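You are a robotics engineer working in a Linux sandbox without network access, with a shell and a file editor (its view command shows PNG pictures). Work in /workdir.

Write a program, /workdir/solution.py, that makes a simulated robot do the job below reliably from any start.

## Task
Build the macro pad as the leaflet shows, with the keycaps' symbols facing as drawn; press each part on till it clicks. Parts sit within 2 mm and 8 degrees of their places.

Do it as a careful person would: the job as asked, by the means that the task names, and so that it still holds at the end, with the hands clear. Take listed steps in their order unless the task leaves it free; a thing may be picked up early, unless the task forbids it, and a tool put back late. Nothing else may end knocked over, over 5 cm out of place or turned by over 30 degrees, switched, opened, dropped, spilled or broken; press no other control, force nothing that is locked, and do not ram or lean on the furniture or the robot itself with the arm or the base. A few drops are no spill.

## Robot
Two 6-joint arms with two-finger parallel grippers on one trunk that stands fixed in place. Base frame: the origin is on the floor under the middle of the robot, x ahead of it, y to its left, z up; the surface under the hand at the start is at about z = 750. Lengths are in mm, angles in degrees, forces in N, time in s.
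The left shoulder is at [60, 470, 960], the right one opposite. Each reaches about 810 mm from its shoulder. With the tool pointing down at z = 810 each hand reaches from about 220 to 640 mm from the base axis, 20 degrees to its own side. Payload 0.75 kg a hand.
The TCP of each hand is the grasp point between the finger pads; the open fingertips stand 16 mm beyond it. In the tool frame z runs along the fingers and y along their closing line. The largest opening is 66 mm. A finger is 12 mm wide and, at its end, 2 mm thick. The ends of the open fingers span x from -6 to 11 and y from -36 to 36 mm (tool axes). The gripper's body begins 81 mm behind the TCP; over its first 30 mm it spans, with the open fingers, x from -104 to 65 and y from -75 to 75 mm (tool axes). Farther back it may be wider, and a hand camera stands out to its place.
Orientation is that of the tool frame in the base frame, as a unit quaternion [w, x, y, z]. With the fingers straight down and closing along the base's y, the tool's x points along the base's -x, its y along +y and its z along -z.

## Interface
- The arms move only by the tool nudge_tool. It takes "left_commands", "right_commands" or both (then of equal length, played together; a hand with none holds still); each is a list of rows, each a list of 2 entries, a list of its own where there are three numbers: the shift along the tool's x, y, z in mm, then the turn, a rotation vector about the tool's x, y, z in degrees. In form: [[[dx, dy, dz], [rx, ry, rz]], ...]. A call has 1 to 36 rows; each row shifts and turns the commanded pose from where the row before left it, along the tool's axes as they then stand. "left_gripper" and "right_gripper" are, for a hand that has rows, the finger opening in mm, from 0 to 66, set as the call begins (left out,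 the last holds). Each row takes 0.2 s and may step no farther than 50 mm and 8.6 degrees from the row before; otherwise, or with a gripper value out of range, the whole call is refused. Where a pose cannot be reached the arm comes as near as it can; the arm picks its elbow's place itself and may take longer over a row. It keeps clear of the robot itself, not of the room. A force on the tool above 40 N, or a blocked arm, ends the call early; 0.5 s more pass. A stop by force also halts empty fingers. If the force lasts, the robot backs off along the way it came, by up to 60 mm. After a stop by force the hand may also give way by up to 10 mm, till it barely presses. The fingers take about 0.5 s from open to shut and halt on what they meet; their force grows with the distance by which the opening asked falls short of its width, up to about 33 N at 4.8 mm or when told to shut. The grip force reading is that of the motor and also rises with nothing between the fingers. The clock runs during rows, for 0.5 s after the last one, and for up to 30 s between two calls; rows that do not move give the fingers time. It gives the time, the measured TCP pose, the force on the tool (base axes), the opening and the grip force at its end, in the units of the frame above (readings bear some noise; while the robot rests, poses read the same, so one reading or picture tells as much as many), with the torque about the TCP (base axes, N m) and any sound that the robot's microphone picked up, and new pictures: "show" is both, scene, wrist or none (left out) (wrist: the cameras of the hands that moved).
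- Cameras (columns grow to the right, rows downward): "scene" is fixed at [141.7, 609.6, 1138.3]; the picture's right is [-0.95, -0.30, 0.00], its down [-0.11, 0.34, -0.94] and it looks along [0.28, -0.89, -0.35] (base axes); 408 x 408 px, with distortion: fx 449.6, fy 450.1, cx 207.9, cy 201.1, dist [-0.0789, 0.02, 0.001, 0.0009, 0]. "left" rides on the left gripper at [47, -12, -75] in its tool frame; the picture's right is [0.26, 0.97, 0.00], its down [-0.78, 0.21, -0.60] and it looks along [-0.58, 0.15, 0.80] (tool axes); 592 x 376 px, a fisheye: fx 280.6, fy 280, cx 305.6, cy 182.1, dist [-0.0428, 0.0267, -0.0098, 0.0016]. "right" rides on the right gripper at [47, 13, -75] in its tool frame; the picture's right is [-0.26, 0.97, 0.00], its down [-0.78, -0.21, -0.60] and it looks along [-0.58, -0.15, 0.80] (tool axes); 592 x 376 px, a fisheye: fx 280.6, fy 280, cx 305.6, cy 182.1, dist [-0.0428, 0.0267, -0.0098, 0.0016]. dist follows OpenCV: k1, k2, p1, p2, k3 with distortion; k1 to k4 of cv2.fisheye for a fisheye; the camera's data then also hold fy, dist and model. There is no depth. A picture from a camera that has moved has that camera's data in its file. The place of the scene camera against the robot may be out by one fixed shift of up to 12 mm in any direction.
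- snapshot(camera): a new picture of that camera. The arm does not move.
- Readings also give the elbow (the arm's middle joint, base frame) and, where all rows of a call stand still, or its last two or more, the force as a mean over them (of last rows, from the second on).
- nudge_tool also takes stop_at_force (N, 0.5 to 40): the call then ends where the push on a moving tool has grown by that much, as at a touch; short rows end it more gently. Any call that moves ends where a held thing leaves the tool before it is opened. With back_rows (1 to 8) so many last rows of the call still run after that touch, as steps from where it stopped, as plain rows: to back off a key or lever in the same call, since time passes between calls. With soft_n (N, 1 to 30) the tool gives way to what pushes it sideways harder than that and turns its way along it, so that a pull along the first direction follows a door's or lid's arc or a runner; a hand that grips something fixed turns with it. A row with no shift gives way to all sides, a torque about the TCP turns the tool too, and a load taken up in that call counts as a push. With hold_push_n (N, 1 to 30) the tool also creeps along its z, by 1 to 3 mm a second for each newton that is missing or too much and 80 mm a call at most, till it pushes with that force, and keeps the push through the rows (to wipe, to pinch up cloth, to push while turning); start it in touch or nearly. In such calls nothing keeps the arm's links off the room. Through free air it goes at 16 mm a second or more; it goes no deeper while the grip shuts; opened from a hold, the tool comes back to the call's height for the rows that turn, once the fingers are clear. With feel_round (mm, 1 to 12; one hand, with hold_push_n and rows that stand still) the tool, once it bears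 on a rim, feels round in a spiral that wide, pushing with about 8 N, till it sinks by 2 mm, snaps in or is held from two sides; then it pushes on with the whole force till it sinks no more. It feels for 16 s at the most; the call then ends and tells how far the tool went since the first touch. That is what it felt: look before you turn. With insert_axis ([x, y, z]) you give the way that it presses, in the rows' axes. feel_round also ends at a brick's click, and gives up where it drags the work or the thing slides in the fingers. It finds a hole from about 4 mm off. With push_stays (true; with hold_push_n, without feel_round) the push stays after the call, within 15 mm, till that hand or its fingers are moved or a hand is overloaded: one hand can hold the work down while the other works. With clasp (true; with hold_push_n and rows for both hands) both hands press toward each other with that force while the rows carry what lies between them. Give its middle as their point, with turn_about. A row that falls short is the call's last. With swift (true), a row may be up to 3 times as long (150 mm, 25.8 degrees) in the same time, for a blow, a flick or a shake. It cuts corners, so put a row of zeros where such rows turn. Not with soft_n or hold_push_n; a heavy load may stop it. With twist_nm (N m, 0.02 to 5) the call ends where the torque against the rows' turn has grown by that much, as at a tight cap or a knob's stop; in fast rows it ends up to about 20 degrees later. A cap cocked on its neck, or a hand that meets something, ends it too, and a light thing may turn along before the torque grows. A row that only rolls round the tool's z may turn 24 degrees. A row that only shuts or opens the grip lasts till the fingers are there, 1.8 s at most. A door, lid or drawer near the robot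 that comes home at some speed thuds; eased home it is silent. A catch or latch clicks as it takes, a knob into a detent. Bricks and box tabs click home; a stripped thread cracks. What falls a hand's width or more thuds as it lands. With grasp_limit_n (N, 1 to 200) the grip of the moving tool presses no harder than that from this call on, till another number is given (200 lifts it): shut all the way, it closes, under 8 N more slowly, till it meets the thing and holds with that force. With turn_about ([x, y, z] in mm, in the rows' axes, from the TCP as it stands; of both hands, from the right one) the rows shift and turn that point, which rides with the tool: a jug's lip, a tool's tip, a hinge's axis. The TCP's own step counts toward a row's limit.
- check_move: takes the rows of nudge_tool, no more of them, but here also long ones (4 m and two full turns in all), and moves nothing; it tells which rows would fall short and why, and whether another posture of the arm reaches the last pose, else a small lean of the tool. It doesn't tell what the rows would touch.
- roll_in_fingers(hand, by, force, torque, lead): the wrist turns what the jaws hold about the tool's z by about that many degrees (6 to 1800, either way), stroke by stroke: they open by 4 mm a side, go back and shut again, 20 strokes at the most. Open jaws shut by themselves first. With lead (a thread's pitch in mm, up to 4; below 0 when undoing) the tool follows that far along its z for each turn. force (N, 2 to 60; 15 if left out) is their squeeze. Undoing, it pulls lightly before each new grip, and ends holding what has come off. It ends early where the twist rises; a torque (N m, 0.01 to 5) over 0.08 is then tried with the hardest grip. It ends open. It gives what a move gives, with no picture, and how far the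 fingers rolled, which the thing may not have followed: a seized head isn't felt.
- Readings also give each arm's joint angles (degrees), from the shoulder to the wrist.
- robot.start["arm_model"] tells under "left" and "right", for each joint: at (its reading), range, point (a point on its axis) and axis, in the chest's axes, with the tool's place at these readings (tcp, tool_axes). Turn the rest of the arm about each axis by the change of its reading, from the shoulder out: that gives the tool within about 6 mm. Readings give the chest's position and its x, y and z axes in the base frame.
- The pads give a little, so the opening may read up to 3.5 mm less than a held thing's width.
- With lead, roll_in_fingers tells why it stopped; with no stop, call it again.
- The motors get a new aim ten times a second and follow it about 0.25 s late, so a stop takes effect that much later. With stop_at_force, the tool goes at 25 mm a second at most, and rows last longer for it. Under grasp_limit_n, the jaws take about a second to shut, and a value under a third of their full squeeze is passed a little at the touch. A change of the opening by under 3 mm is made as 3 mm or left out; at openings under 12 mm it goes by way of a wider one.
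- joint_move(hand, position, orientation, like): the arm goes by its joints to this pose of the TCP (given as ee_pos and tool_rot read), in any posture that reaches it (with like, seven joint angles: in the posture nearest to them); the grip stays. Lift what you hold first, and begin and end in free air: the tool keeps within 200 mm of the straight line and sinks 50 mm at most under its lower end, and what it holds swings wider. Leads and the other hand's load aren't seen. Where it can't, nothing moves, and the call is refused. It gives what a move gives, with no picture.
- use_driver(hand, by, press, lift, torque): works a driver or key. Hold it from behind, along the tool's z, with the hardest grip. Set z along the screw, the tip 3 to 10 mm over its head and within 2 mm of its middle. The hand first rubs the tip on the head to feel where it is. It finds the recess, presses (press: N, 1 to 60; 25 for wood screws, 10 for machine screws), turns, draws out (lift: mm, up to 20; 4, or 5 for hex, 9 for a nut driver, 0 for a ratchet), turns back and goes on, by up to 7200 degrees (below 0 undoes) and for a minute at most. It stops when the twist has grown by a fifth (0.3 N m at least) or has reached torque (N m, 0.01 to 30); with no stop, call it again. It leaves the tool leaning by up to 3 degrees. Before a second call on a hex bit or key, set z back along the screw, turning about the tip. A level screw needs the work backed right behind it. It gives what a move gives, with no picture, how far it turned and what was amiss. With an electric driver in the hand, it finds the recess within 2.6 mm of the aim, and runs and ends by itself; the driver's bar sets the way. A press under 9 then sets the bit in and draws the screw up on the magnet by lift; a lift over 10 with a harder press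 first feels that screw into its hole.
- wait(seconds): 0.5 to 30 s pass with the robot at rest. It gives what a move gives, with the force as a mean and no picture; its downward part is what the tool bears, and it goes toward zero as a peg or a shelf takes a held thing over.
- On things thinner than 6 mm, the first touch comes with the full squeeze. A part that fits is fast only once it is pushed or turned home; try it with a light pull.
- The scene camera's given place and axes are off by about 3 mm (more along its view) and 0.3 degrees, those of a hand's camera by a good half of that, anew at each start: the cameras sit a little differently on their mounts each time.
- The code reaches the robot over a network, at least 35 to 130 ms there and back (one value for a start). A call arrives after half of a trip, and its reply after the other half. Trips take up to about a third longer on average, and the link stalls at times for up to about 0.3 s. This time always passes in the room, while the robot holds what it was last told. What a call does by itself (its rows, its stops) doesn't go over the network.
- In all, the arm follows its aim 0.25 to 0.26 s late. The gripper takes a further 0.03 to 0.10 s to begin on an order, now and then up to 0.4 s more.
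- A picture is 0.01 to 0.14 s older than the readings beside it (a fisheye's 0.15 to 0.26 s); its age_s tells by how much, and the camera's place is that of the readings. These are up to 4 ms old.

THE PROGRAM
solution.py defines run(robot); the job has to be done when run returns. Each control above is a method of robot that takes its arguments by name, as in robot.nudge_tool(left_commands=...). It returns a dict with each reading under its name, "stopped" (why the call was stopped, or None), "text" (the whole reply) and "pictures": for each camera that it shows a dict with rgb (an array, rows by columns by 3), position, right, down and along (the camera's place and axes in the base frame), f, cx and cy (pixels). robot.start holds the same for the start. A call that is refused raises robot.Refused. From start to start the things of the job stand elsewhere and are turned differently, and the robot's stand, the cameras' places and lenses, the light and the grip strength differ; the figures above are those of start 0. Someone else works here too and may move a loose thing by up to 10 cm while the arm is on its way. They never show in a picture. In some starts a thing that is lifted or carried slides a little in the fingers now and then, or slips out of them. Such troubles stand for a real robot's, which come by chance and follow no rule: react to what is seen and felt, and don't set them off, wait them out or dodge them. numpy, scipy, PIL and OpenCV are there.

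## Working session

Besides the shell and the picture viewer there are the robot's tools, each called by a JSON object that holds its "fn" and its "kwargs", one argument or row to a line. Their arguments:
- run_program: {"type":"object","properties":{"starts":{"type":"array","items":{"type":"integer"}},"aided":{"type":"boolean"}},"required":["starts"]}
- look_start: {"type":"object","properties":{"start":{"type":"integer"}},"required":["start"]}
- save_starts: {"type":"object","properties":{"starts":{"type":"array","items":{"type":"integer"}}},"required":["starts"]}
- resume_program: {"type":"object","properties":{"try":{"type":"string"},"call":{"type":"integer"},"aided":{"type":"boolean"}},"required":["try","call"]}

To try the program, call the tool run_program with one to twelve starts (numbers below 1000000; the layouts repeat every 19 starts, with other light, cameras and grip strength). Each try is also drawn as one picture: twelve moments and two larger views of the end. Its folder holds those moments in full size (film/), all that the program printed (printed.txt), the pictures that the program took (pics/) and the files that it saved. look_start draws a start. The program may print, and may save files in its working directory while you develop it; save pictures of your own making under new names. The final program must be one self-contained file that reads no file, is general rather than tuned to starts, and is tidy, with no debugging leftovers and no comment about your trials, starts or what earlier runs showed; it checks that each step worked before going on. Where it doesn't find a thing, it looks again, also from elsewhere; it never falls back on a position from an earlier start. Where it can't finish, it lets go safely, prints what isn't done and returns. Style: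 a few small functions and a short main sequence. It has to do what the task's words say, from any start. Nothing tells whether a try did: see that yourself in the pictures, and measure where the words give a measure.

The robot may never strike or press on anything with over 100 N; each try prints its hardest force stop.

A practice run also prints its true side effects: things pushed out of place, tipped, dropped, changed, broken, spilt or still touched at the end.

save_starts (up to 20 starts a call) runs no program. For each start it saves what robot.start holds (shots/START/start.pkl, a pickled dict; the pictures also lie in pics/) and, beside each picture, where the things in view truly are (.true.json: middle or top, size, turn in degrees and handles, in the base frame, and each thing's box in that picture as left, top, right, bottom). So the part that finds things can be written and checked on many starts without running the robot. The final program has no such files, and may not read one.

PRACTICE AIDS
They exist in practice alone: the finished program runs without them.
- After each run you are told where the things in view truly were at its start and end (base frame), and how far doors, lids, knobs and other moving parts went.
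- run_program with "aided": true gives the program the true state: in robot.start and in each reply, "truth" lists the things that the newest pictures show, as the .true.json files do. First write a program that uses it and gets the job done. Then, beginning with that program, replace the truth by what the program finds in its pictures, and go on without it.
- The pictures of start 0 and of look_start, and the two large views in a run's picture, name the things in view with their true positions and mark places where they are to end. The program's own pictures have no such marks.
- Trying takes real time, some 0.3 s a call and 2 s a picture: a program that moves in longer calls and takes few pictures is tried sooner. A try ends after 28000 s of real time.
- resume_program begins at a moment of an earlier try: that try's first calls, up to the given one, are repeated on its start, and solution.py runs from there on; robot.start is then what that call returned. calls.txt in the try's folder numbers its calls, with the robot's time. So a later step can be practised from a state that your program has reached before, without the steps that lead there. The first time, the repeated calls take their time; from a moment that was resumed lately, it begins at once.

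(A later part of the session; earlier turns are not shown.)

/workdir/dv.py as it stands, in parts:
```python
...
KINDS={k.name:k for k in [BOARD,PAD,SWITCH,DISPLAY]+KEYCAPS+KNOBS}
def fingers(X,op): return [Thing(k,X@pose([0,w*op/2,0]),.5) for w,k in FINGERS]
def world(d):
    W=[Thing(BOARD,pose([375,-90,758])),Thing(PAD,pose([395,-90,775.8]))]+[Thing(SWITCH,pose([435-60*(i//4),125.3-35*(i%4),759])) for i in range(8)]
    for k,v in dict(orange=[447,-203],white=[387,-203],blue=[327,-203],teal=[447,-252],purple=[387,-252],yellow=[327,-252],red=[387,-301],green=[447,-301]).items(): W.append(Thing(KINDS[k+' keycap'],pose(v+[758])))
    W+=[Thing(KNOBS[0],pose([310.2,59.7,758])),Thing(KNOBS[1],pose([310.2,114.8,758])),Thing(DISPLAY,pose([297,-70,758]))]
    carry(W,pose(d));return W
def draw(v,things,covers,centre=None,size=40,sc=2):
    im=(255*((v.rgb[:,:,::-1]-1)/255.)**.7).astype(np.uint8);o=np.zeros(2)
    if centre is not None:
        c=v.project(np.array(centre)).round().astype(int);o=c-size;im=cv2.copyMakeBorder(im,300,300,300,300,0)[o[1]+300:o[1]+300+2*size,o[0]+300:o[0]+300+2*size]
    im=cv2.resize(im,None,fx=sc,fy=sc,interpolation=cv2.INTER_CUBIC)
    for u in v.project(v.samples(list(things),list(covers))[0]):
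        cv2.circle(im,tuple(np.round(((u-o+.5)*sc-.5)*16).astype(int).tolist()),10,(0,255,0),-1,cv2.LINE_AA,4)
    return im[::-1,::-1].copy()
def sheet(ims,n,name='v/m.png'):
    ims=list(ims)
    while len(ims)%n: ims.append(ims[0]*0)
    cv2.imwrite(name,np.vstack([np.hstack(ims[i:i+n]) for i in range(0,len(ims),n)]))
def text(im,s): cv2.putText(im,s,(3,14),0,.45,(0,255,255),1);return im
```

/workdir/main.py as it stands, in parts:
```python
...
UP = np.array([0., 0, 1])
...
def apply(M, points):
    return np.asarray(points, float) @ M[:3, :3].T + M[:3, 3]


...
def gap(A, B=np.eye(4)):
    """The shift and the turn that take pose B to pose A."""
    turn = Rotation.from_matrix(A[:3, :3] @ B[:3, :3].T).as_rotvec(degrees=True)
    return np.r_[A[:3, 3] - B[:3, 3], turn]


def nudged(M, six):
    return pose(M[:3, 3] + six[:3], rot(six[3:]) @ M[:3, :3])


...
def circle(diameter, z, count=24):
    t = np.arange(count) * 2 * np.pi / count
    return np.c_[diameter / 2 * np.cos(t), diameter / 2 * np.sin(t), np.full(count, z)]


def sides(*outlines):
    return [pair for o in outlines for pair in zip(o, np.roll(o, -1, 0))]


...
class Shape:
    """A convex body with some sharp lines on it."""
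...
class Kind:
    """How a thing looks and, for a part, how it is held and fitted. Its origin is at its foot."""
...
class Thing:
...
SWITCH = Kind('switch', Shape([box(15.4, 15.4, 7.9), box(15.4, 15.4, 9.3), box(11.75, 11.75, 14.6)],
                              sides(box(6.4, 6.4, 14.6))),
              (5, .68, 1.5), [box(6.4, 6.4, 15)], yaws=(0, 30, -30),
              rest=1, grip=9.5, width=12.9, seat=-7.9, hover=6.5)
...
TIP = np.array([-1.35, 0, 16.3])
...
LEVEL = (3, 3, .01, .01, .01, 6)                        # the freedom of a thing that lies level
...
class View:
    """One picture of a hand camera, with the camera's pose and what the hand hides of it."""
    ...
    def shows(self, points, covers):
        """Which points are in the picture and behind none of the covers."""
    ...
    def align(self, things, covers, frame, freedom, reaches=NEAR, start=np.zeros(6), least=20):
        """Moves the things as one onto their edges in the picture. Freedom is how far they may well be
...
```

```bash
cd /workdir; grep -v "stops so far" runs/026_start7/printed.txt | cut -c1-210 | head -150
```

```text
  mount right 0.94
  collect#1 right [] board True missing 13 [-2.4 -3.4  4.7  1.5 -1.7 -0. ]
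  collect#2 right [0.95] board True missing 12 [-6.5 -1.7  3.6  1.3 -2.1 -0.2]
  collect#3 right [0.89] board True missing 11 [-6.5 -6.   2.7  1.6 -2.2 -0.1]
  mount left 0.92
  collect#4 left [] board True missing 2 [-1.8 -5.4 -2.7  1.  -1.  -4.6]
  collect#5 left [0.83] board True missing 1 [ 3.1 -4.8 -1.6  1.3 -0.6 -4.9]
  collect#6 left [0.89] board True missing 0 [ 2.8 -8.6 -3.   1.7 -0.5 -4.7]
SURVEY [('board', 374, 11, -1), ('pad', 395, 10, -1), ('red ke', 384, -201, 0), ('blue k', 325, -102, 0), ('teal k', 445, -152, 0), ('purple', 385, -152, 0), ('yellow', 325, -151, 1), ('white ', 386, -103, 0), 
===== 0 switch (6, -5.075000000000003)
  look#7 t=34 [0.87, 0.91] err [-1.4 -2.3 -3.9  1.4 -0.5 -3.2] switch [436.1 120.2 758.4] 0.2 tip [-2.5 -2.7 74.3]
  look#8 t=37 [0.88, 0.99] err [-2.6 -2.6 -3.6  1.  -0.8 -3.2] switch [436.1 120.2 758.4] -1.1 tip [ 0.4 -5.9 28.4]
     settle 15 [-0.09  0.41  0.6 ]
  look#9 t=51 [0.83, 0.85] err [-2.9 -2.9 -3.5  0.9 -0.9 -3.3] switch [436.  120.2 758.4] -0.9 tip [-0.2 -3.7  9. ]
  picked left 12.9 key switch [435.0, 120.0, 768.0] yaw -90.0 tilt 1
  look#10 t=57 [0.94, 1.0] err [-2.6 -1.6 -3.3  1.2 -1.  -3. ] pad [394.8  10.3 775.2] -0.6 tip 
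     hold 0.98 [-1.9 -0.1 54.5 -5.3 -2.3  0.3] open 12.9 key switch [398.0, 5.0, 831.0] yaw -90.0 tilt 7
  look#11 t=60 [0.98, 1.0] err [-3.5 -1.8 -3.4  1.1 -1.  -3.1] pad [394.8  10.3 775.2] -0.7 tip 
     hold 0.98 [-0.6 -1.8 19.6 -5.7 -1.9  0.1] open 12.9 key switch [400.0, 4.0, 797.0] yaw -90.0 tilt 7
     settle 4 [-0.45  0.06 -0.34]
  look#12 t=64 [0.95, 0.92] err [-3.6 -1.7 -3.2  1.  -1.2 -3.2] pad [394.8  10.3 775.2] -0.7 tip 
     hold 0.98 [ 0.4  0.1  7.3 -6.2 -2.2  0.2] open 12.9 key switch [401.0, 6.0, 784.0] yaw -90.0 tilt 8
   TEXT the left tool went since the first touch: [0.1, -1.0, -3.4]
   TEXT heard: snap
   TEXT stopped in row 3 (left hand): it sank and bears again, or is held from two sides; the commanded pose is now the measured one
  PUSH [ 1.  -2.1 -0.2 -7.5 -2.1  0.2] [-2.2, 1.7, 2.1] 13.1 67.0
===== 1 switch (6, 13.975)
  look#13 t=73 [0.86, 0.89] err [-1.7 -1.1 -3.1  1.  -0.8 -3.4] switch [376.3 121.  758.4] -0.5 tip [ 0.9 -4.9 67.8]
  look#14 t=76 [0.86, 0.99] err [-2.6 -1.8 -2.9  0.7 -0.7 -3.5] switch [376.2 121.  758.4] -0.6 tip [ 1.3 -6.9 30.5]
     settle 4 [-0.07 -0.71 -0.42]
  look#15 t=81 [0.81, 0.75] err [-2.8 -2.2 -3.1  0.6 -0.8 -3.6] switch [376.2 121.  758.4] -0.3 tip [-0.2 -2.6  9.6]
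  picked left 12.9 key switch [375.0, 121.0, 768.0] yaw -90.0 tilt 0
  look#16 t=87 [0.94, 0.99] err [-2.4 -1.4 -3.3  1.1 -1.1 -3.1] pad [394.8  10.3 775.2] -0.6 tip 
     hold 0.85 [  0.5  -1.2  57.5 -10.4  -2.    0. ] open 12.9 key switch [401.0, 24.0, 834.0] yaw -90.0 tilt 12
  look#17 t=90 [0.94, 0.98] err [-3.1 -1.8 -3.   1.1 -1.  -3.2] pad [394.8  10.3 775.2] -0.7 tip 
     hold 0.93 [  0.8  -2.8  24.  -11.2  -2.5  -0.2] open 12.9 key switch [401.0, 22.0, 800.0] yaw -90.0 tilt 13
     settle 3 [-0.12 -0.37 -0.94]
  look#18 t=94 [0.9, 0.92] err [-3.6 -1.8 -3.2  1.  -1.2 -3.2] pad [394.8  10.3 775.2] -0.7 tip 
     hold 0.98 [ -0.4   0.5   7.5 -12.1  -2.7   0.1] open 12.7 key switch [400.0, 26.0, 782.0] yaw -90.0 tilt 13
   TEXT the left tool went since the first touch: [0.0, -0.3, -3.5]
   TEXT heard: snap
   TEXT stopped in row 3 (left hand): it sank and bears again, or is held from two sides; the commanded pose is now the measured one
  PUSH [  0.9  -1.6   1.4 -14.   -3.3   1. ] [1.3, 0.7, 2.5] 13.1 107.0
===== 2 switch (6, 33.025)
  look#19 t=113 [0.85, 0.98] err [-0.8 -2.6 -2.5  1.3 -0.5 -3.4] switch [376.7 155.3 758.4] -1.2 tip [ 2.3 -3.8 70.7]
  look#20 t=116 [0.82, 0.93] err [-1.7 -2.9 -2.   1.2 -0.5 -3.6] switch [376.7 155.3 758.4] -0.9 tip [ 0.8 -6.3 31.1]
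     settle 4 [ 0.06 -0.21 -0.52]
  look#21 t=121 [0.74, 0.85] err [-2.1 -2.8 -2.1  0.9 -0.6 -3.5] switch [376.7 155.4 758.4] -0.8 tip [-0.6 -2.8  9.8]
     settle 16 [0.08 0.56 0.14]
  look#22 t=135 [0.71, 0.75] err [-1.9 -2.7 -2.5  0.8 -0.6 -3.5] switch [376.7 155.4 758.4] 0.2 tip [ 0.3 -3.7  9.3]
  picked left 14.5 key switch [375.0, 156.0, 770.0] yaw -92.0 tilt 4
  look#23 t=142 [0.89, 0.95] err [-1.9 -2.1 -3.3  1.3 -0.9 -3.2] pad [394.8  10.3 775.2] -0.6 tip 
     hold 0.85 [-0.8  0.4 58.4  0.7  1.3 -0.9] open 14.5 key switch [399.0, 44.0, 836.0] yaw -91.0 tilt 3
  look#24 t=144 [0.92, 0.95] err [-2.5 -2.4 -3.1  1.1 -1.  -3.3] pad [394.8  10.3 775.2] -0.6 tip 
     hold 0.93 [ 1.1 -2.4 25.7  0.3  1.2 -1.4] open 14.5 key switch [401.0, 41.0, 801.0] yaw -91.0 tilt 3
     settle 4 [ 0.34 -0.25 -0.54]
  look#25 t=149 [0.89, 0.92] err [-3.  -2.6 -3.2  1.  -1.  -3.3] pad [394.8  10.3 775.2] -0.6 tip 
     hold 1.0 [-1.4  0.4  6.7  1.7  3.1 -0.9] open 14.5 key switch [399.0, 44.0, 782.0] yaw -91.0 tilt 3
     settle 15 [0.2  0.01 0.33]
  look#26 t=162 [0.89, 0.92] err [-3.  -2.7 -3.3  1.1 -1.  -3.3] pad [394.8  10.3 775.2] -0.6 tip 
     hold 1.0 [-0.3 -0.2  6.3  1.9  4.1 -0.4] open 14.5 key switch [401.0, 43.0, 782.0] yaw -90.0 tilt 4
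   TEXT the left tool went since the first touch: [-0.1, 0.1, -2.4]
  PUSH [ 0.7 -0.3  2.7  1.1  3.5 -3.7] [-2.1, 0.5, 11.3] 14.5 179.6
Trying again: the switch did not click
  collect#30 right [] board True missing 11 [ 2.5  1.6  4.1  1.7 -1.4  1.5]
  collect#31 right [0.93] board True missing 10 [ 0.7  1.6  3.2  1.6 -1.9  1.2]
  collect#32 right [0.92] board True missing 8 [ 1.4 -0.2  2.3  1.3 -1.8  1.4]
  collect#36 right [0.89] board True missing 8 [ 0.8 -0.5  1.4  1.3 -2.1  1.4]
  collect#37 right [0.91] board True missing 8 [ 0.   1.3  2.2  1.3 -2.2  1.2]
  collect#38 right [0.96] board True missing 7 [ 1.6  3.3  5.2  1.7 -1.5  1.4]
  collect#39 right [0.89] board True missing 6 [ 2.1 -0.3  3.1  1.7 -1.7  1.5]
  collect#40 right [0.9] board True missing 6 [ 1.5  1.2  3.2  1.6 -1.8  1.4]
  collect#44 left [] board True missing 3 [-0.5 -3.8 -1.3  1.7 -1.8 -3.4]
  collect#45 left [0.74] board True missing 3 [ 2.2 -3.1 -2.3  1.7 -0.5 -3.8]
SURVEY [('board', 374, 10, 0), ('pad', 391, 20, 0), ('switch', 397, 15, 0), ('switch', 397, 34, 0), ('blue k', 325, -103, 0), ('red ke', 385, -201, 0), ('purple', 385, -152, 0), ('yellow', 325, -152, -1), ('whi
  look#46 t=263 [0.81, 0.95] err [-2.5 -2.  -5.3  1.2 -0.8 -3. ] pad [390.5  19.7 773. ] 0.1 tip 
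     hold 0.79 [-2.4 11.2 46.4  2.3  1.6 -0.9] open 14.3 key switch [394.0, 64.0, 822.0] yaw -89.0 tilt 1
  look#47 t=265 [0.76, 0.93] err [-3.4 -2.4 -5.1  1.  -1.  -3.1] pad [390.5  19.7 773. ] 0.1 tip 
     hold 0.91 [-0.5  7.9  8.9  0.9  1.6 -0.3] open 14.3 key switch [396.0, 61.0, 785.0] yaw -89.0 tilt 1
     settle 22 [-0.9   0.88 -1.19]
  look#48 t=284 [0.76, 0.91] err [-3.6 -2.5 -5.4  0.9 -1.  -3.1] pad [390.5  19.7 773. ] 0.1 tip 
     hold 0.79 [ 1.  -0.2  9.3 11.7  1.4 -0.2] open 14.5 key switch [397.0, 51.0, 784.0] yaw -89.0 tilt 14
     settle 8 [-0.29 -0.17 -0.89]
  look#49 t=292 [0.76, 0.91] err [-3.5 -2.5 -5.3  0.9 -1.  -3.1] pad [390.5  19.7 773. ] 0.1 tip 
     hold 0.94 [ 0.8  0.5  8.8 12.3 -0.5 -0. ] open 14.5 key switch [397.0, 52.0, 783.0] yaw -89.0 tilt 14
     settle 22 [-0.78 -0.81  0.7 ]
  look#50 t=311 [0.74, 0.89] err [-3.9 -2.2 -5.3  0.9 -1.  -3. ] pad [390.5  19.7 773. ] 0.2 tip 
     hold 0.94 [ 0.4  1.   5.2  9.3 -0.8  1.5] open 14.5 key switch [396.0, 52.0, 779.0] yaw -88.0 tilt 9
     settle 15 [ 0.45  0.23 -0.03]
   TEXT the left tool went since the first touch: [0.3, -0.2, -0.9]
   TEXT heard: snap
   TEXT stopped in row 3 (left hand): it sank and bears again, or is held from two sides; the commanded pose is now the measured one
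  PUSH [ 1.  -0.9  3.7  8.  -0.7 -1.1] [2.2, 1.5, 3.4] 14.5 327.8
===== 3 switch (6, 52.075)
  look#51 t=334 [0.7, 0.98] err [-1.   0.2 -4.9  0.3 -0.9 -2.5] switch [436.9 190.7 756.2] 0.8 tip [ 3.4 -1.  69. ]
  look#52 t=337 [0.76, 0.91] err [-1.6 -1.4 -5.2  0.7 -0.9 -3.4] switch [437.1 190.6 756.2] -0.3 tip [ 2.  -6.6 29.5]
     settle 3 [-0.03  0.19 -0.67]
  look#53 t=341 [0.73, 0.85] err [-1.5 -1.7 -5.1  0.7 -0.8 -3.4] switch [437.  190.6 756.2] -1.1 tip [-0.1 -3.5  9.8]
  picked left 12.9 key switch [435.0, 190.0, 768.0] yaw -90.0 tilt 0
  look#54 t=348 [0.82, 0.95] err [-0.9 -0.8 -5.5  0.8 -0.8 -3.1] pad [390.5  19.7 773. ] 0.2 tip 
     hold 0.95 [-2.6  0.1 58.1 -3.8 -1.  -1.2] open 12.9 key switch [392.0, 71.0, 835.0] yaw -90.0 tilt 3
  look#55 t=350 [0.8, 0.96] err [-1.6 -1.3 -5.4  0.9 -0.9 -3.1] pad [390.5  19.7 773. ] 0.3 tip 
     hold 0.81 [ 0.  -1.9 22.9 -3.7 -0.8 -0.9] open 12.9 key switch [394.0, 69.0, 800.0] yaw -90.0 tilt 4
     settle 14 [ 0.48 -0.33  0.9 ]
  look#56 t=363 [0.79, 0.95] err [-1.8 -1.4 -5.3  0.7 -0.9 -3.2] pad [390.5  19.7 773. ] 0.3 tip 
     hold 1.0 [-0.5  0.1  6.3 -3.2 -0.6 -0.4] open 12.9 key switch [394.0, 71.0, 782.0] yaw -90.0 tilt 4
   TEXT the left tool went since the first touch: [0.1, -0.3, -1.4]
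   TEXT heard: snap
   TEXT stopped in row 3 (left hand): it sank and bears again, or is held from two sides; the commanded pose is now the measured one
  PUSH [ 0.7 -1.   0.3 -3.9 -0.4 -1.1] [-0.2, 0.4, 1.6] 13.1 366.0
===== 4 switch (-37, -5.075000000000003)
  look#57 t=372 [0.73, 0.96] err [ 0.8 -2.3 -6.2  1.2 -0.5 -3.7] switch [436.3 155.5 756.2] -0.9 tip [-0.3 -2.3 66.4]
  look#58 t=375 [0.77, 0.9] err [-0.3 -2.9 -6.   1.  -0.8 -3.7] switch [436.2 155.4 756.2] -1.0 tip [-0.4 -5.3 29.5]
     settle 5 [ 0.21 -0.11 -0.28]
  look#59 t=380 [0.77, 0.8] err [-0.4 -3.1 -6.1  0.7 -0.8 -3.8] switch [436.2 155.4 756.2] -0.8 tip [-0.5 -3.1  9.5]
  picked left 12.9 key switch [433.0, 156.0, 768.0] yaw -90.0 tilt 0
  look#60 t=387 [0.99, 1.0] err [-0.8 -0.5 -4.8  0.8 -1.  -3.3] pad [390.5  19.7 773. ] 0.3 tip 
     hold 0.87 [-2.3  0.9 58.1 -4.5 -1.8  0.4] open 12.9 key switch [349.0, 15.0, 835.0] yaw -89.0 tilt 5
  look#61 t=390 [0.92, 0.95] err [-1.3 -1.3 -4.7  0.8 -1.  -3.3] pad [390.5  19.6 773. ] 0.2 tip 
     hold 1.0 [ 1.4 -3.  21.4 -5.3 -1.4 -0.1] open 12.9 key switch [353.0, 11.0, 798.0] yaw -89.0 tilt 6
     settle 14 [-0.22  0.07  0.41]
  look#62 t=403 [0.87, 0.91] err [-1.6 -1.7 -4.5  0.6 -1.  -3.4] pad [390.5  19.6 773. ] 0.2 tip 
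     hold 1.0 [-0.2 -0.5  7.2 -4.9 -1.1  0.3] open 12.9 key switch [351.0, 14.0, 783.0] yaw -88.0 tilt 6
   TEXT the left tool went since the first touch: [0.1, -0.7, -2.5]
   TEXT heard: snap
   TEXT stopped in row 3 (left hand): it sank and bears again, or is held from two sides; the commanded pose is now the measured one
  PUSH [ 0.7 -2.2  0.1 -6.6 -1.2 -0.5] [-2.4, 3.0, 3.0] 13.1 407.4
===== 5 switch (-37, 13.975)
  look#63 t=414 [0.65, 0.96] err [-1.4 -0.2 -3.4  0.2 -2.  -2.5] switch [433.6 226.7 756.2] 0.2 tip [ 3.5 -2.7 69.8]
  look#64 t=417 [0.75, 0.8] err [-0.5 -1.7 -1.3  1.  -2.4 -3.8] switch [433.6 226.8 756.2] -0.8 tip [ 1.5 -5.6 28.8]
     settle 5 [-0.33 -0.   -0.39]
  look#65 t=423 [0.67, 0.6] err [-0.1 -1.8 -1.8  0.9 -2.3 -3.8] switch [433.6 227.  756.2] 0.7 tip [ 0.3 -3.2  9.1]
  picked left 14.3 key switch [430.0, 227.0, 769.0] yaw -91.0 tilt 7
  look#66 t=430 [0.92, 0.99] err [ 0.1 -0.7 -4.9  0.8 -1.  -3.5] pad [390.5  19.6 773. ] 0.2 tip 
     hold 0.71 [ 0.9  3.6 59.8  4.3 -6.8  0. ] open 14.0 key switch [351.0, 36.0, 838.0] yaw -89.0 tilt 11
  look#67 t=433 [0.81, 0.89] err [-0.6 -1.3 -4.5  0.6 -1.  -3.7] pad [390.5  19.6 773. ] 0.2 tip 
     hold 0.69 [ 2.3 -0.5 22.6  9.6 -9.5 -0.8] open 14.0 key switch [352.0, 30.0, 802.0] yaw -89.0 tilt 12
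     settle 4 [-0.03  0.13 -0.16]
  look#68 t=438 [0.79, 0.88] err [-0.6 -1.8 -4.3  0.6 -1.  -3.7] pad [390.5  19.6 773. ] 0.2 tip 
     hold 0.82 [-0.3 -0.7  9.4  5.5 -9.6 -0.3] open 14.0 key switch [349.0, 31.0, 785.0] yaw -89.0 tilt 12
     settle 22 [-0.67  0.16 -0.31]
  look#69 t=457 [0.77, 0.87] err [-1.5 -1.7 -4.6  0.6 -1.1 -3.7] pad [390.5  19.6 773. ] 0.2 tip 
     hold 0.85 [  0.3  -0.1   7.6   3.4 -11.8  -1.1] open 14.3 key switch [349.0, 32.0, 783.0] yaw -90.0 tilt 11
   TEXT the left tool went since the first touch: [0.6, -0.7, 0.1]
  PUSH [  1.7  -0.3   7.7   4.3 -11.5   0.8] [2.4, -0.2, 10.0] 14.3 474.1
Trying again: the switch did not click
  collect#81 right [] board True missing 10 [ 2.3  1.7  3.1  2.4 -1.2  2.1]
  collect#82 right [0.83] board True missing 5 [ 2.3  0.8  0.   2.1 -1.6  2.2]
  collect#83 right [0.79] board True missing 4 [ 2.2  1.  -0.3  2.3 -1.7  2. ]
  collect#87 left [] board True missing 4 [-2.  -2.9 -2.9  1.9 -2.1 -3.3]
```

```bash
cd /workdir && grep -v "stops so far" runs/026_start13/printed.txt | cut -c1-230 | head -70
```

```text
  mount right 0.91
  collect#1 right [] board True missing 14 [-4.1  7.  -2.6 -1.6 -0.4 -0.1]
  collect#2 right [0.89] board True missing 13 [-4.1  4.7 -3.4 -2.  -0.2  0.1]
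  collect#3 right [0.85] board True missing 11 [-3.5  6.9 -4.  -2.2 -0.1 -0.2]
  mount left 0.96
  collect#7 right [0.83] board True missing 11 [-2.6  5.3 -5.2 -2.1  0.2 -0. ]
  collect#8 right [0.83] board True missing 11 [-3.7  4.6 -3.7 -2.5 -0.   0.2]
  collect#9 right [0.97] board True missing 10 [-5.2  5.3 -1.5 -1.4 -0.6  0.2]
  collect#10 right [0.85] board True missing 10 [-3.9  8.4 -3.8 -2.  -0.5 -0.7]
  collect#11 right [0.86] board True missing 10 [-4.3  5.8 -3.4 -2.1 -0.3 -0. ]
  collect#14 left [] board True missing 8 [-1.9  6.3 -1.4 -0.3 -0.4 -0. ]
  collect#15 left [0.82] board True missing 3 [-1.8  6.9  1.6 -0.6  0.4 -0. ]
  collect#16 left [0.82] board True missing 3 [-1.7  7.   1.6 -0.7  0.4 -0. ]
SURVEY [('board', 524, -92, 1), ('pad', 545, -91, 1), ('red ke', 539, -303, 0), ('purple', 539, -254, 1), ('yellow', 478, -255, 1), ('blue k', 478, -206, 1), ('white ', 538, -205, 0), ('orange', 598, -204, 1), ('green ', 599, -302
SLIDE [-70.  60.   0.]
  look#17 t=74 [0.9, 0.91] err [ 1.7 -2.1 -0.3 -0.5 -2.2  0.9] board [524.3 -91.5 760.4] 0.6 tip [ -67.1 -244.4   75. ]
  look#18 t=77 [0.77, 0.86] err [ 0.9 -3.6 -5.1  1.9 -3.8  1.2] board [524.4 -91.5 760.4] 0.6 tip [ -66.9 -244.1   29.1]
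     settle 3 [ 0.54 -0.43 -1.33]
  look#19 t=85 [0.61, 0.73] err [-2.5  2.4  2.3 -2.4  0.8 -0. ] board [524.4 -91.7 760.4] 0.8 tip [-44.  245.   62.3]
  look#20 t=88 [0.79, 0.86] err [-2.4 -2.3  7.   1.9  2.3  0.5] board [524.7 -91.7 760.4] 0.8 tip [-39.6 240.7  36.9]
     settle 4 [ 0.41 -0.02 -1.13]
  BOTH [([452.0, -335.9, 786.0], [-4.2, -2.0, 2.7], 11.8), ([486.3, 151.3, 775.7], [-0.7, -1.8, 3.1], 11.8)]
  BOTH [([395.7, -283.7, 786.0], [10.8, -1.9, 1.6], 11.8), ([423.9, 204.8, 775.5], [16.3, -15.3, -1.0], 11.8)]
  BOTH [([385.7, -276.1, 785.9], [13.6, -2.2, 1.2], 11.8), ([417.1, 212.7, 775.6], [14.0, -14.1, 0.1], 11.8)]
  BOTH [([384.5, -275.1, 785.8], [10.7, -5.9, 0.8], 11.8), ([416.9, 213.4, 775.5], [12.5, -14.2, 0.4], 11.8)]
  BOTH [([384.4, -275.0, 785.8], [10.6, -7.0, 0.8], 11.8), ([416.8, 213.5, 775.5], [11.3, -11.3, 0.6], 11.8)]
  BOTH [([384.2, -274.8, 785.7], [0.9, 0.6, -1.0], 27.8), ([417.0, 213.3, 775.6], [-2.2, 1.2, 0.4], 27.8)]
SLID [-69.95  59.2    0.  ]
===== 0 switch (6, -5.075000000000003)
Trying again: the switch is not where it was
  collect#24 right [] board True missing 14 [-8.8  8.4  0.4 -1.2 -0.7  0.4]
  collect#25 right [0.84] board True missing 12 [-7.7  6.2 -0.2 -1.6 -0.4  0.8]
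  collect#26 right [0.74] board True missing 10 [-7.8  7.6 -0.9 -1.7 -0.4  0.5]
  collect#27 left [] board True missing 2 [-7.9 10.2  2.8 -1.   0.   0.9]
  collect#28 left [0.79] board True missing 2 [-9.1  6.   4.9 -0.2  0.3  0.9]
  collect#29 left [0.79] board True missing 2 [-9.   8.2  3.5 -0.5  0.4  0.9]
  collect#30 right [0.74] board True missing 2 [-6.6  6.3 -2.9 -1.3 -0.2  0.8]
  collect#31 right [0.85] board True missing 2 [-6.2  5.4 -0.6 -2.1 -0.2  1.1]
  collect#32 right [0.97] board True missing 2 [-10.4   6.1   2.3  -0.6  -0.8   0.7]
  collect#33 right [0.79] board True missing 2 [-9.3 10.8 -0.7 -1.4 -0.7 -0. ]
  collect#34 right [0.81] board True missing 2 [-8.4  7.6 -0.5 -1.5 -0.5  0.8]
  collect#35 left [0.69] board True missing 1 [-10.7   8.2   4.6  -0.6   0.2   0.8]
  collect#36 left [0.77] board True missing 1 [-9.6  6.   5.5 -0.1  0.5  1. ]
  collect#37 left [0.84] board True missing 1 [-5.5  8.3  4.3 -0.6  0.7  1. ]
  collect#38 left [0.84] board True missing 1 [-6.9 10.2  2.8 -0.7  0.4  0.4]
  collect#39 left [0.82] board True missing 1 [-8.   8.7  3.4 -0.6  0.5  0.9]
SURVEY [('board', 453, -28, 1), ('pad', 474, -28, 1), ('purple', 471, -190, 1), ('white ', 469, -141, 2), ('blue k', 408, -143, 1), ('yellow', 409, -192, -1), ('switch', 472, -232, 0), ('orange', 530, -141, 1), ('displa', 476, -10
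SLIDE [ -0.05 -59.2    0.  ]
  look#40 t=201 [0.91, 0.91] err [ 1.8 -1.4 -1.4 -0.2 -2.1  0.8] board [453.2 -27.7 758.6] 1.1 tip [ -65.  -245.9   76.3]
  look#41 t=204 [0.78, 0.84] err [ 0.8 -2.4 -5.5  2.  -3.5  1.3] board [453.3 -27.7 758.6] 1.1 tip [ -65.1 -243.6   30.4]
     settle 3 [-0.18 -0.49 -0.84]
  look#42 t=212 [0.7, 0.86] err [-4.3  3.1 -1.1 -2.8  0.1 -0. ] board [453.3 -27.8 758.6] 1.1 tip [-45.3 244.4  65.1]
  look#43 t=215 [0.81, 0.87] err [-2.2 -2.4  4.7  2.2  2.1  0.5] board [453.8 -27.8 758.6] 1.1 tip [-40.2 239.6  37.8]
     settle 4 [ 0.3  -0.85 -0.77]
  BOTH [([384.1, -272.4, 784.5], [-2.5, -0.6, 4.6], 11.8), ([414.6, 215.8, 775.8], [-0.6, -1.0, 5.5], 11.8)]
  BOTH [([383.9, -310.6, 784.5], [7.7, 13.7, 0.7], 11.8), ([419.8, 176.1, 775.3], [-9.5, 12.2, 8.3], 12.2)]
  BOTH [([384.8, -326.7, 784.2], [9.5, 17.6, -0.8], 11.8), ([418.3, 159.8, 775.5], [-9.8, 15.8, 8.1], 12.2)]
  BOTH [([384.7, -326.8, 784.2], [9.7, 17.9, 0.0], 11.8), ([418.2, 159.7, 775.5], [-2.9, 9.5, 9.0], 12.2)]
  BOTH [([385.2, -333.7, 784.1], [4.9, 12.8, 0.0], 11.8), ([414.8, 153.1, 775.5], [2.6, 2.4, 9.6], 12.2)]
  BOTH [([385.3, -337.4, 784.3], [2.7, 0.8, -1.1], 27.8), ([411.5, 149.9, 775.4], [-2.3, 3.0, -0.4], 28.0)]
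SLID [-69.85  -4.4    0.  ]
===== 0 switch (6, -5.075000000000003)
  look#44 t=246 [0.47, 0.64] err [ 0.8 -2.4 -5.5  2.  -3.5  1.3] switch [ 479.3 -298.5  759.6] 3.1 tip [-9.2  7.7 75.2]
Trying again: the switch is not where it was
  collect#47 right [] board True missing 14 [-5.  -1.1 -2.  -1.6 -0.5  0.5]
  collect#48 right [0.89] board True missing 12 [-4.1 -3.2 -2.7 -2.  -0.4  0.8]
  collect#49 right [0.77] board True missing 10 [-2.8 -1.4 -3.5 -2.  -0.1  0.6]
  collect#50 left [] board True missing 1 [-2.4  0.6  1.1 -0.5  0.1  0.4]
  collect#51 left [0.77] board True missing 1 [-4.4 -1.7  2.1 -0.2 -0.   0.6]
  collect#52 left [0.91] board True missing 1 [-3.8 -0.4  1.8 -0.5  0.2  0.6]
```

```bash
cd /workdir && cat > lg.py <<'EOF'
from dv import *
import sys
def load(run): return pickle.load(open(f'runs/{run}/log.pkl','rb'))
def view(o,after=True):
    a=o.get('after') if after and o.get('after') else o
    X=nudged(o['read'],a['error']);B=fingers(X,o['opening'])
    W=[Thing(KINDS[n],at) for n,at in a['things']]
    if o['load']: B.append(Thing(KINDS[o['load']],X@o.get('hold2',o['hold']),1.5))
    return View(o['pic'],X@o['mount'],B),W,X
def raw(v,centre,size,sc): return draw(v,[],[],centre,size,sc)
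if __name__=='__main__':
    L=load(sys.argv[1]);mode=sys.argv[2];ims=[]
    for i in map(int,sys.argv[3:]):
        v,W,X=view(L[i]);held=v.blockers[4:]
        if mode=='full': ims.append(text(draw(v,W+held,v.blockers[:4],sc=1.2),str(i)))
        elif mode=='raw': ims.append(text(draw(v,[],[],sc=1.2),str(i)))
        elif mode=='tip': ims.append(text(draw(v,W+held,v.blockers[:4],apply(X,[3,0,16]),55,3),str(i)))
        elif mode=='tipraw': ims.append(text(draw(v,[],[],apply(X,[3,0,16]),55,3),str(i)))
    sheet(ims,min(len(ims),2 if mode in('full','raw') else 4))
EOF
python lg.py 026_start7 tipraw 9 10 15 16 22 23 65 66
```

```text
(no output)
```

View /workdir/v/m.png

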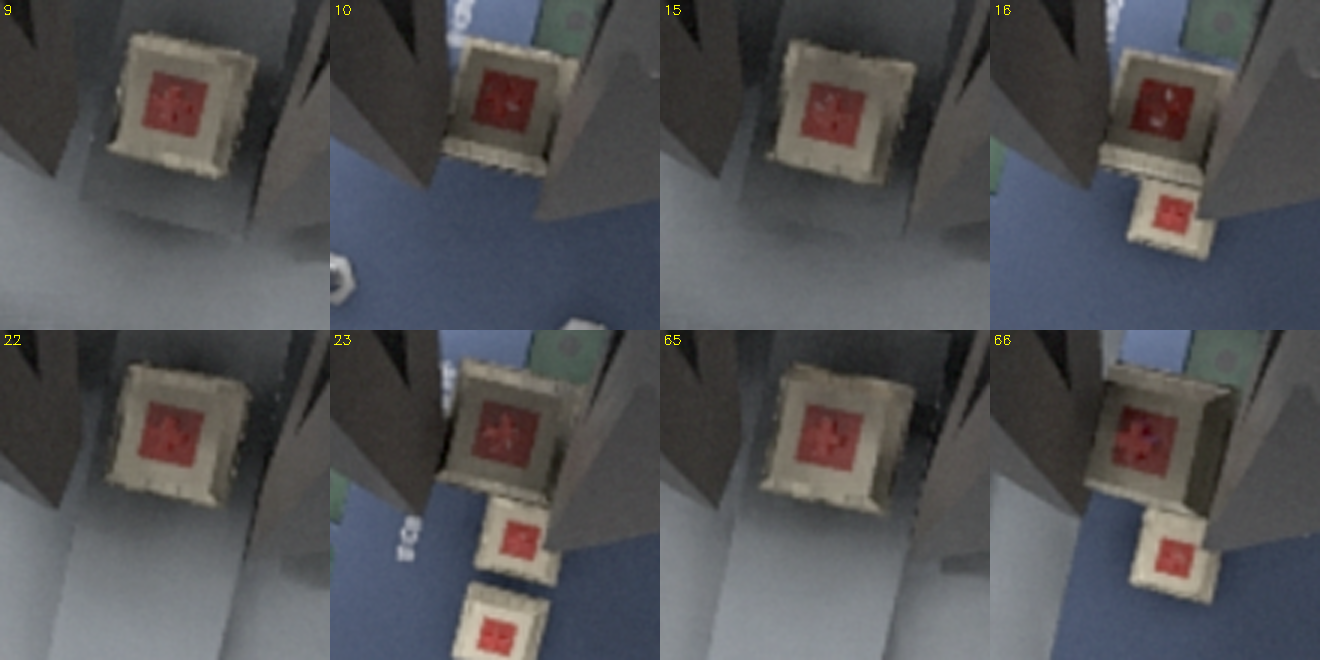

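```bash
cd /workdir && cat > t19.py <<'EOF'
from lg import *
L=load('026_start7')
for i,o in enumerate(L):
    if 'hold2' in o and (i==0 or 'hold2' not in L[i-1]):
        p=L[i-1];v,W,X=view(p)
        sw=min([t for t in W if t.kind is SWITCH],key=lambda t:norm(t.place-X[:3,3]))
        q,D=v.align([sw],v.blockers,sw.at,(3,3,5,.01,.01,6))
        print(i,o['opening'],'before tip',apply(inv(sw.at),apply(X,TIP)),'free z',apply(inv(D@sw.at),apply(X,TIP)),round(q,2),'after',[apply(inv(L[j]['hold2']),TIP).round(1) for j in (i,i+1,i+2) if 'hold2' in L[j]], 'read',p['read'][:3,3])
EOF
python t19.py; grep -n "" runs/026_start7/calls.txt | sed -n 75,135p | tr '\n' ';'
```

```text
10 12.9 before tip [-0.16 -3.74  8.98] free z [-0.09 -3.72  9.43] 0.84 after [array([-0. , -3.6, 10.4]), array([-0. , -3.6, 10.3]), array([-0.1, -3.5,  9.8])] read [438.7 126.5 785.6]
16 12.9 before tip [-0.16 -2.65  9.65] free z [-0.04 -2.59 10.45] 0.7 after [array([ 0.1, -2.3, 10.3]), array([-0.1, -2.1,  9.4]), array([-0.3, -1.8,  8.3])] read [378.9 127.8 785.8]
23 14.5 before tip [ 0.26 -3.66  9.25] free z [ 0.39 -3.62 10.48] 0.78 after [array([-0.1, -3.8,  8. ]), array([-0.3, -3.8,  6. ]), array([ 0. , -4. ,  6.2])] read [378.9 161.6 784.8]
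46 14.3 before tip [-65.11 -14.24  99.63] free z [-65.11 -14.24  99.63] 0 after [array([ 0.2, -4.6,  8. ]), array([ 0.2, -4.5,  7.8]), array([ 0. , -4.7,  6.9])] read [375.  151.4 874.3]
54 12.9 before tip [-0.08 -3.51  9.82] free z [-0.11 -3.52  9.5 ] 0.83 after [array([ 0. , -3.3,  9.8]), array([ 0.1, -3.3,  9.6]), array([-0. , -3.3,  9.2])] read [438.3 195.8 785.9]
60 12.9 before tip [-0.42 -3.13  9.48] free z [-0.23 -3.1  10.86] 0.85 after [array([ 0.1, -2.9, 10.8]), array([ 0.2, -2.9, 10.8]), array([ 0.1, -2.8, 10. ])] read [436.1 162.6 786.5]
66 14.0 before tip [ 0.3  -3.17  9.14] free z [-0.23 -3.26  5.11] 0.81 after [array([ 0.1, -3.2,  5.4]), array([ 0.2, -4. ,  6.6]), array([-0.9, -3.8,  3.1])] read [434.2 232.5 782. ]
89 14.0 before tip [-31.58  62.53  93.64] free z [-32.    62.4   87.89] 1.0 after [array([-1.9, -4. ,  2.5]), array([-2.1, -4. ,  1.9]), array([-2.5, -4.3,  1.3])] read [364.5 144.  876.6]
75:75 115.3 s nudge_tool;76:76 116.1 s nudge_tool;77:77 117.6 s nudge_tool;78:78 118.6 s nudge_tool;79:79 119.5 s nudge_tool;80:80 120.3 s nudge_tool;81:81 121.1 s nudge_tool;82:82 122.1 s nudge_tool;83:83 122.9 s nudge_tool;84:84 123.7 s nudge_tool;85:85 124.5 s nudge_tool;86:86 125.3 s nudge_tool;87:87 126.1 s nudge_tool;88:88 126.9 s nudge_tool;89:89 127.8 s nudge_tool;90:90 128.6 s nudge_tool;91:91 129.4 s nudge_tool;92:92 130.2 s nudge_tool;93:93 131.0 s nudge_tool;94:94 131.8 s nudge_tool;95:95 132.6 s nudge_tool;96:96 133.4 s nudge_tool;97:97 134.2 s nudge_tool;98:98 135.1 s nudge_tool;99:99 136.7 s nudge_tool;100:100 138.9 s nudge_tool;101:101 140.7 s nudge_tool;102:102 141.5 s nudge_tool;103:103 143.2 s nudge_tool;104:104 144.0 s nudge_tool;105:105 145.3 s nudge_tool;106:106 146.3 s nudge_tool;107:107 147.2 s nudge_tool;108:108 148.0 s nudge_tool;109:109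 148.8 s nudge_tool;110:110 149.7 s nudge_tool;111:111 150.5 s nudge_tool;112:112 151.3 s nudge_tool;113:113 152.1 s nudge_tool;114:114 152.9 s nudge_tool;115:115 153.7 s nudge_tool;116:116 154.6 s nudge_tool;117:117 155.4 s nudge_tool;118:118 156.2 s nudge_tool;119:119 157.0 s nudge_tool;120:120 157.8 s nudge_tool;121:121 158.6 s nudge_tool;122:122 159.4 s nudge_tool;123:123 160.2 s nudge_tool;124:124 161.1 s nudge_tool;125:125 161.9 s nudge_tool;126:126 179.6 s nudge_tool;127:127 181.6 s nudge_tool;128:128 183.0 s nudge_tool;129:129 186.2 s nudge_tool;130:130 188.6 s nudge_tool;131:131 189.4 s nudge_tool;132:132 192.1 s nudge_tool;133:133 194.5 s nudge_tool;134:134 195.3 s nudge_tool;135:135 198.0 s nudge_tool;
```

View /workdir/runs/026_start7/film.png

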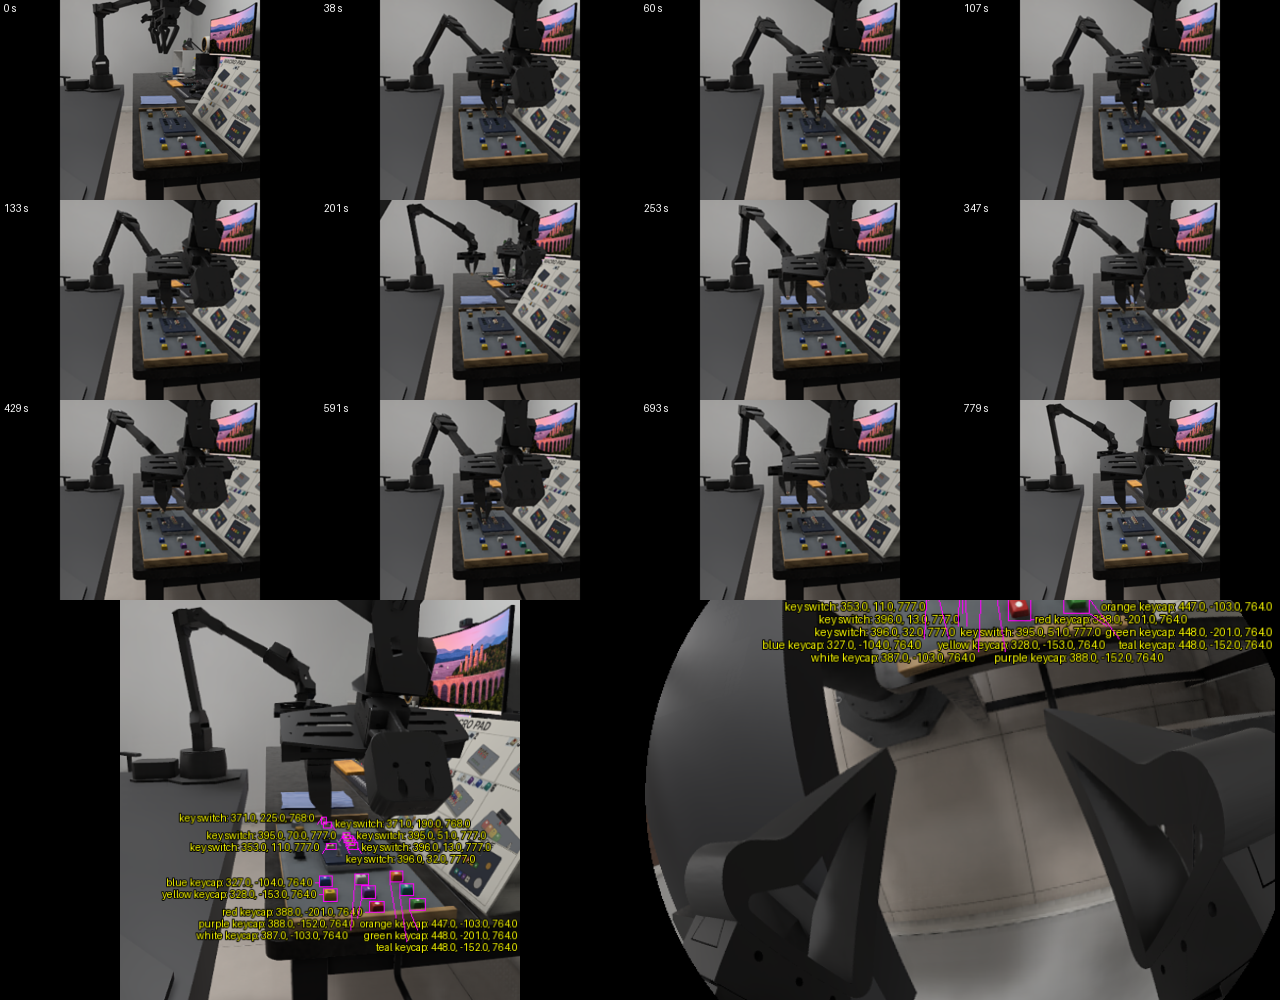

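```bash
cd /workdir && cat > t20.py <<'EOF'
from dv import *
DS=pickle.load(open('ds.pkl','rb'));ims={}
for o in DS:
    if o['tag'] not in('B','B2','C','C2') or o['q']<.7: continue
    v=View(o['pic'],o['Xt']@o['M'],fingers(o['Xt'],o['open']));W=world(o['d'])
    for t in W[-3:]:
        if not v.shows(apply(t.at,t.kind.shape.solid),v.blockers).all(): continue
        cov=v.blockers+[w for w in W if w is not t]
        q,D=v.align([t],cov,t.at,LEVEL)
        a=draw(v,[],cov,t.place+12*UP,44,2.4);b=draw(v,[Thing(t.kind,D@t.at)],cov,t.place+12*UP,44,2.4)
        ims.setdefault(t.kind.name,[]).append((text(a,f'{o["run"][4:]} {o["h"][0]}{o["tag"]} {q:.2f}'),b))
out=[]
for k in ims:
    print(k,len(ims[k]));sel=ims[k][::max(1,len(ims[k])//6)][:6]
    out+=[a for a,b in sel]+[b for a,b in sel]
sheet(out,6)
EOF
python t20.py
```

```text
large knob 28
small knob 21
display 27
```

View /workdir/v/m.png

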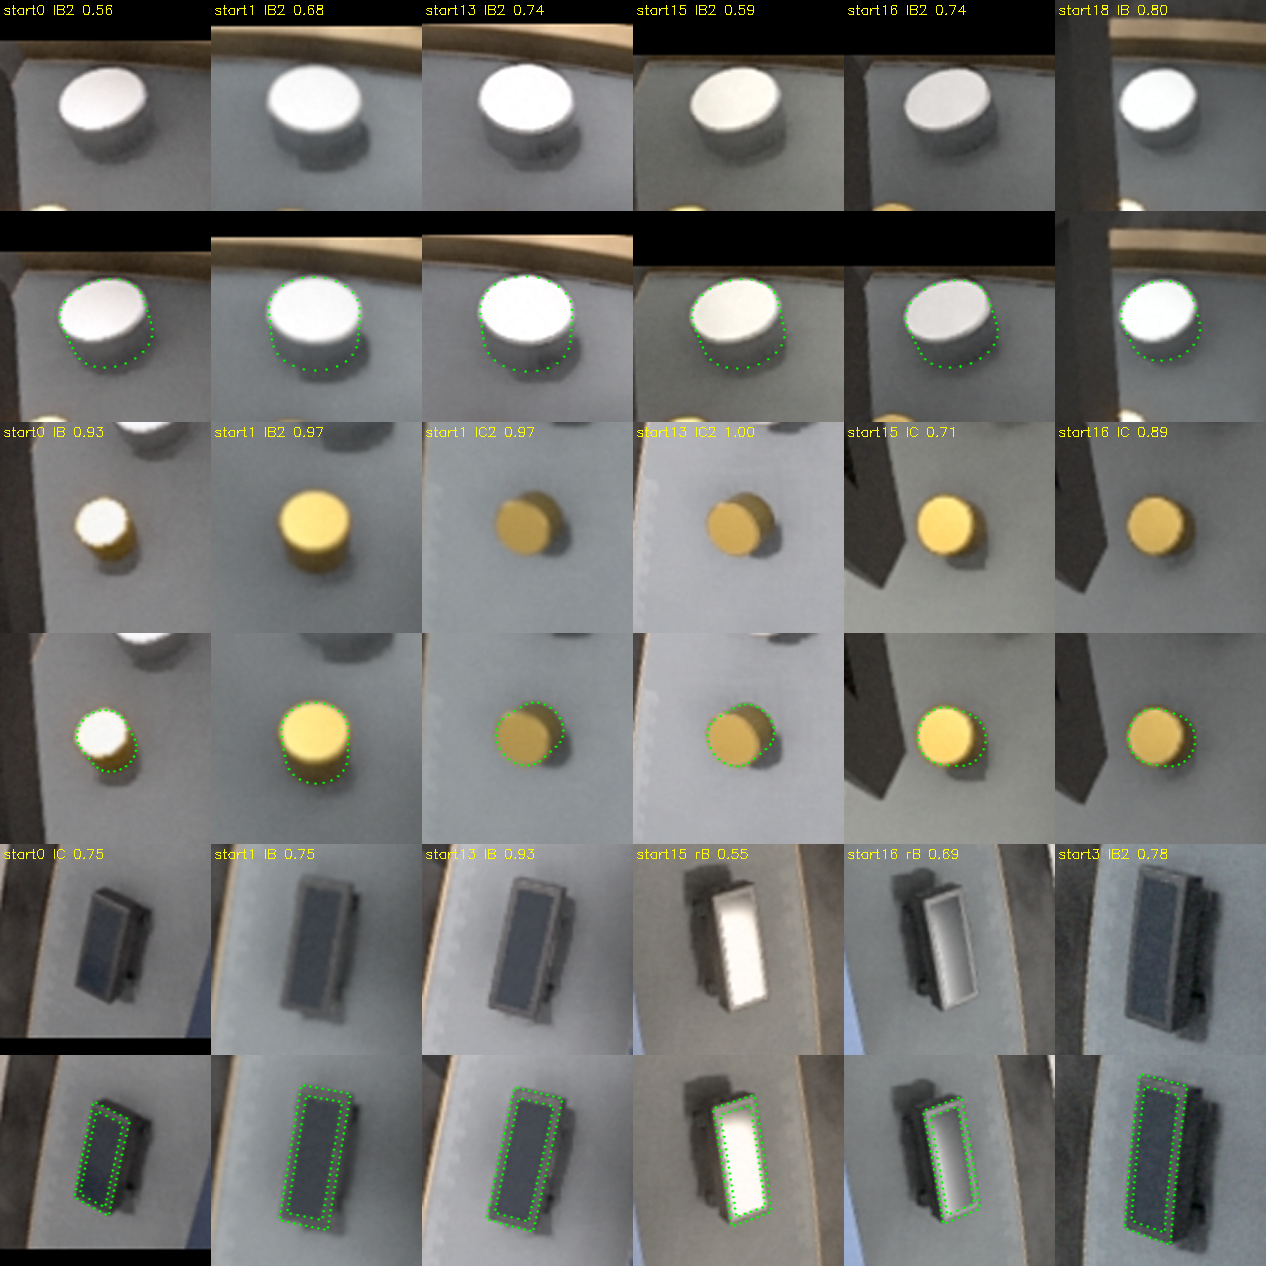

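```bash
cd /workdir && cat > t21.py <<'EOF'
from dv import *
DS=pickle.load(open('ds.pkl','rb'));V=[]
for o in DS:
    if o['tag'] not in('B','B2','C','C2') or o['q']<.7: continue
    V.append((View(o['pic'],o['Xt']@o['M'],fingers(o['Xt'],o['open'])),world(o['d'])))
for idx,ds,hs in((-3,(17.6,18,18.4,18.8),(16.4,17,17.6)),(-2,(27.4,27.8,28.2,28.6,29),(16.4,17,17.6))):
  for h in hs:
    for d in ds:
        Q=[];E=[]
        for v,W in V:
            t=W[idx]
            if not v.shows(apply(t.at,t.kind.shape.solid),v.blockers).all(): continue
            k=Kind('k',Shape([circle(d,0),circle(d,h)],sides(circle(d,h)),False))
            q,D=v.align([Thing(k,t.at)],v.blockers,t.at,(3,3,.01,.01,.01,.01));Q.append(q);E.append(gap(D@t.at,t.at)[:2])
        print(idx,h,d,np.percentile(Q,[0,10,50]),np.mean(Q).round(3),np.mean(E,0),np.std(E,0))
EOF
python t21.py
```

```text
-3 16.4 17.6 [0.08 0.29 0.42] 0.407 [0.47 0.3 ] [0.39 0.85]
-3 16.4 18 [0.25 0.29 0.46] 0.556 [0.39 0.28] [0.32 0.6 ]
-3 16.4 18.4 [0.25 0.38 0.79] 0.732 [0.31 0.24] [0.23 0.42]
-3 16.4 18.8 [0.62 0.79 1.  ] 0.913 [0.29 0.2 ] [0.2  0.34]
-3 17 17.6 [0.21 0.25 0.38] 0.383 [0.33 0.12] [0.47 0.77]
-3 17 18 [0.17 0.25 0.42] 0.56 [0.41 0.21] [0.28 0.67]
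-3 17 18.4 [0.29 0.42 0.88] 0.764 [0.47 0.22] [0.24 0.58]
-3 17 18.8 [0.62 0.83 1.  ] 0.935 [0.48 0.21] [0.23 0.54]
-3 17.6 17.6 [0.08 0.17 0.38] 0.397 [ 0.37 -0.02] [0.35 0.74]
-3 17.6 18 [0.21 0.38 0.46] 0.607 [0.56 0.14] [0.29 0.75]
-3 17.6 18.4 [0.33 0.5  0.92] 0.786 [0.64 0.2 ] [0.28 0.77]
-3 17.6 18.8 [0.79 0.83 1.  ] 0.942 [0.67 0.21] [0.28 0.76]
-2 16.4 27.4 [0.25 0.36 0.42] 0.411 [ 0.92 -0.64] [0.39 0.79]
-2 16.4 27.8 [0.29 0.36 0.5 ] 0.477 [ 0.7  -0.55] [0.34 0.59]
-2 16.4 28.2 [0.38 0.49 0.65] 0.651 [ 0.45 -0.41] [0.25 0.44]
-2 16.4 28.6 [0.65 0.74 0.92] 0.882 [ 0.32 -0.32] [0.19 0.31]
-2 16.4 29 [0.82 0.87 1.  ] 0.967 [ 0.28 -0.27] [0.16 0.25]
-2 17 27.4 [0.33 0.36 0.42] 0.419 [ 1.01 -0.78] [0.43 0.94]
-2 17 27.8 [0.33 0.4  0.5 ] 0.501 [ 0.8  -0.67] [0.34 0.72]
-2 17 28.2 [0.46 0.54 0.83] 0.743 [ 0.59 -0.56] [0.27 0.57]
-2 17 28.6 [0.67 0.78 0.94] 0.903 [ 0.51 -0.49] [0.23 0.48]
-2 17 29 [0.82 0.93 1.  ] 0.978 [ 0.49 -0.46] [0.21 0.44]
-2 17.6 27.4 [0.04 0.2  0.38] 0.371 [ 1.04 -0.84] [0.43 0.99]
-2 17.6 27.8 [0.12 0.33 0.53] 0.519 [ 0.89 -0.78] [0.35 0.83]
-2 17.6 28.2 [0.46 0.54 0.83] 0.769 [ 0.76 -0.71] [0.3  0.74]
-2 17.6 28.6 [0.71 0.79 0.96] 0.925 [ 0.71 -0.67] [0.28 0.68]
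-2 17.6 29 [0.82 0.95 1.  ] 0.981 [ 0.7  -0.65] [0.28 0.66]
```

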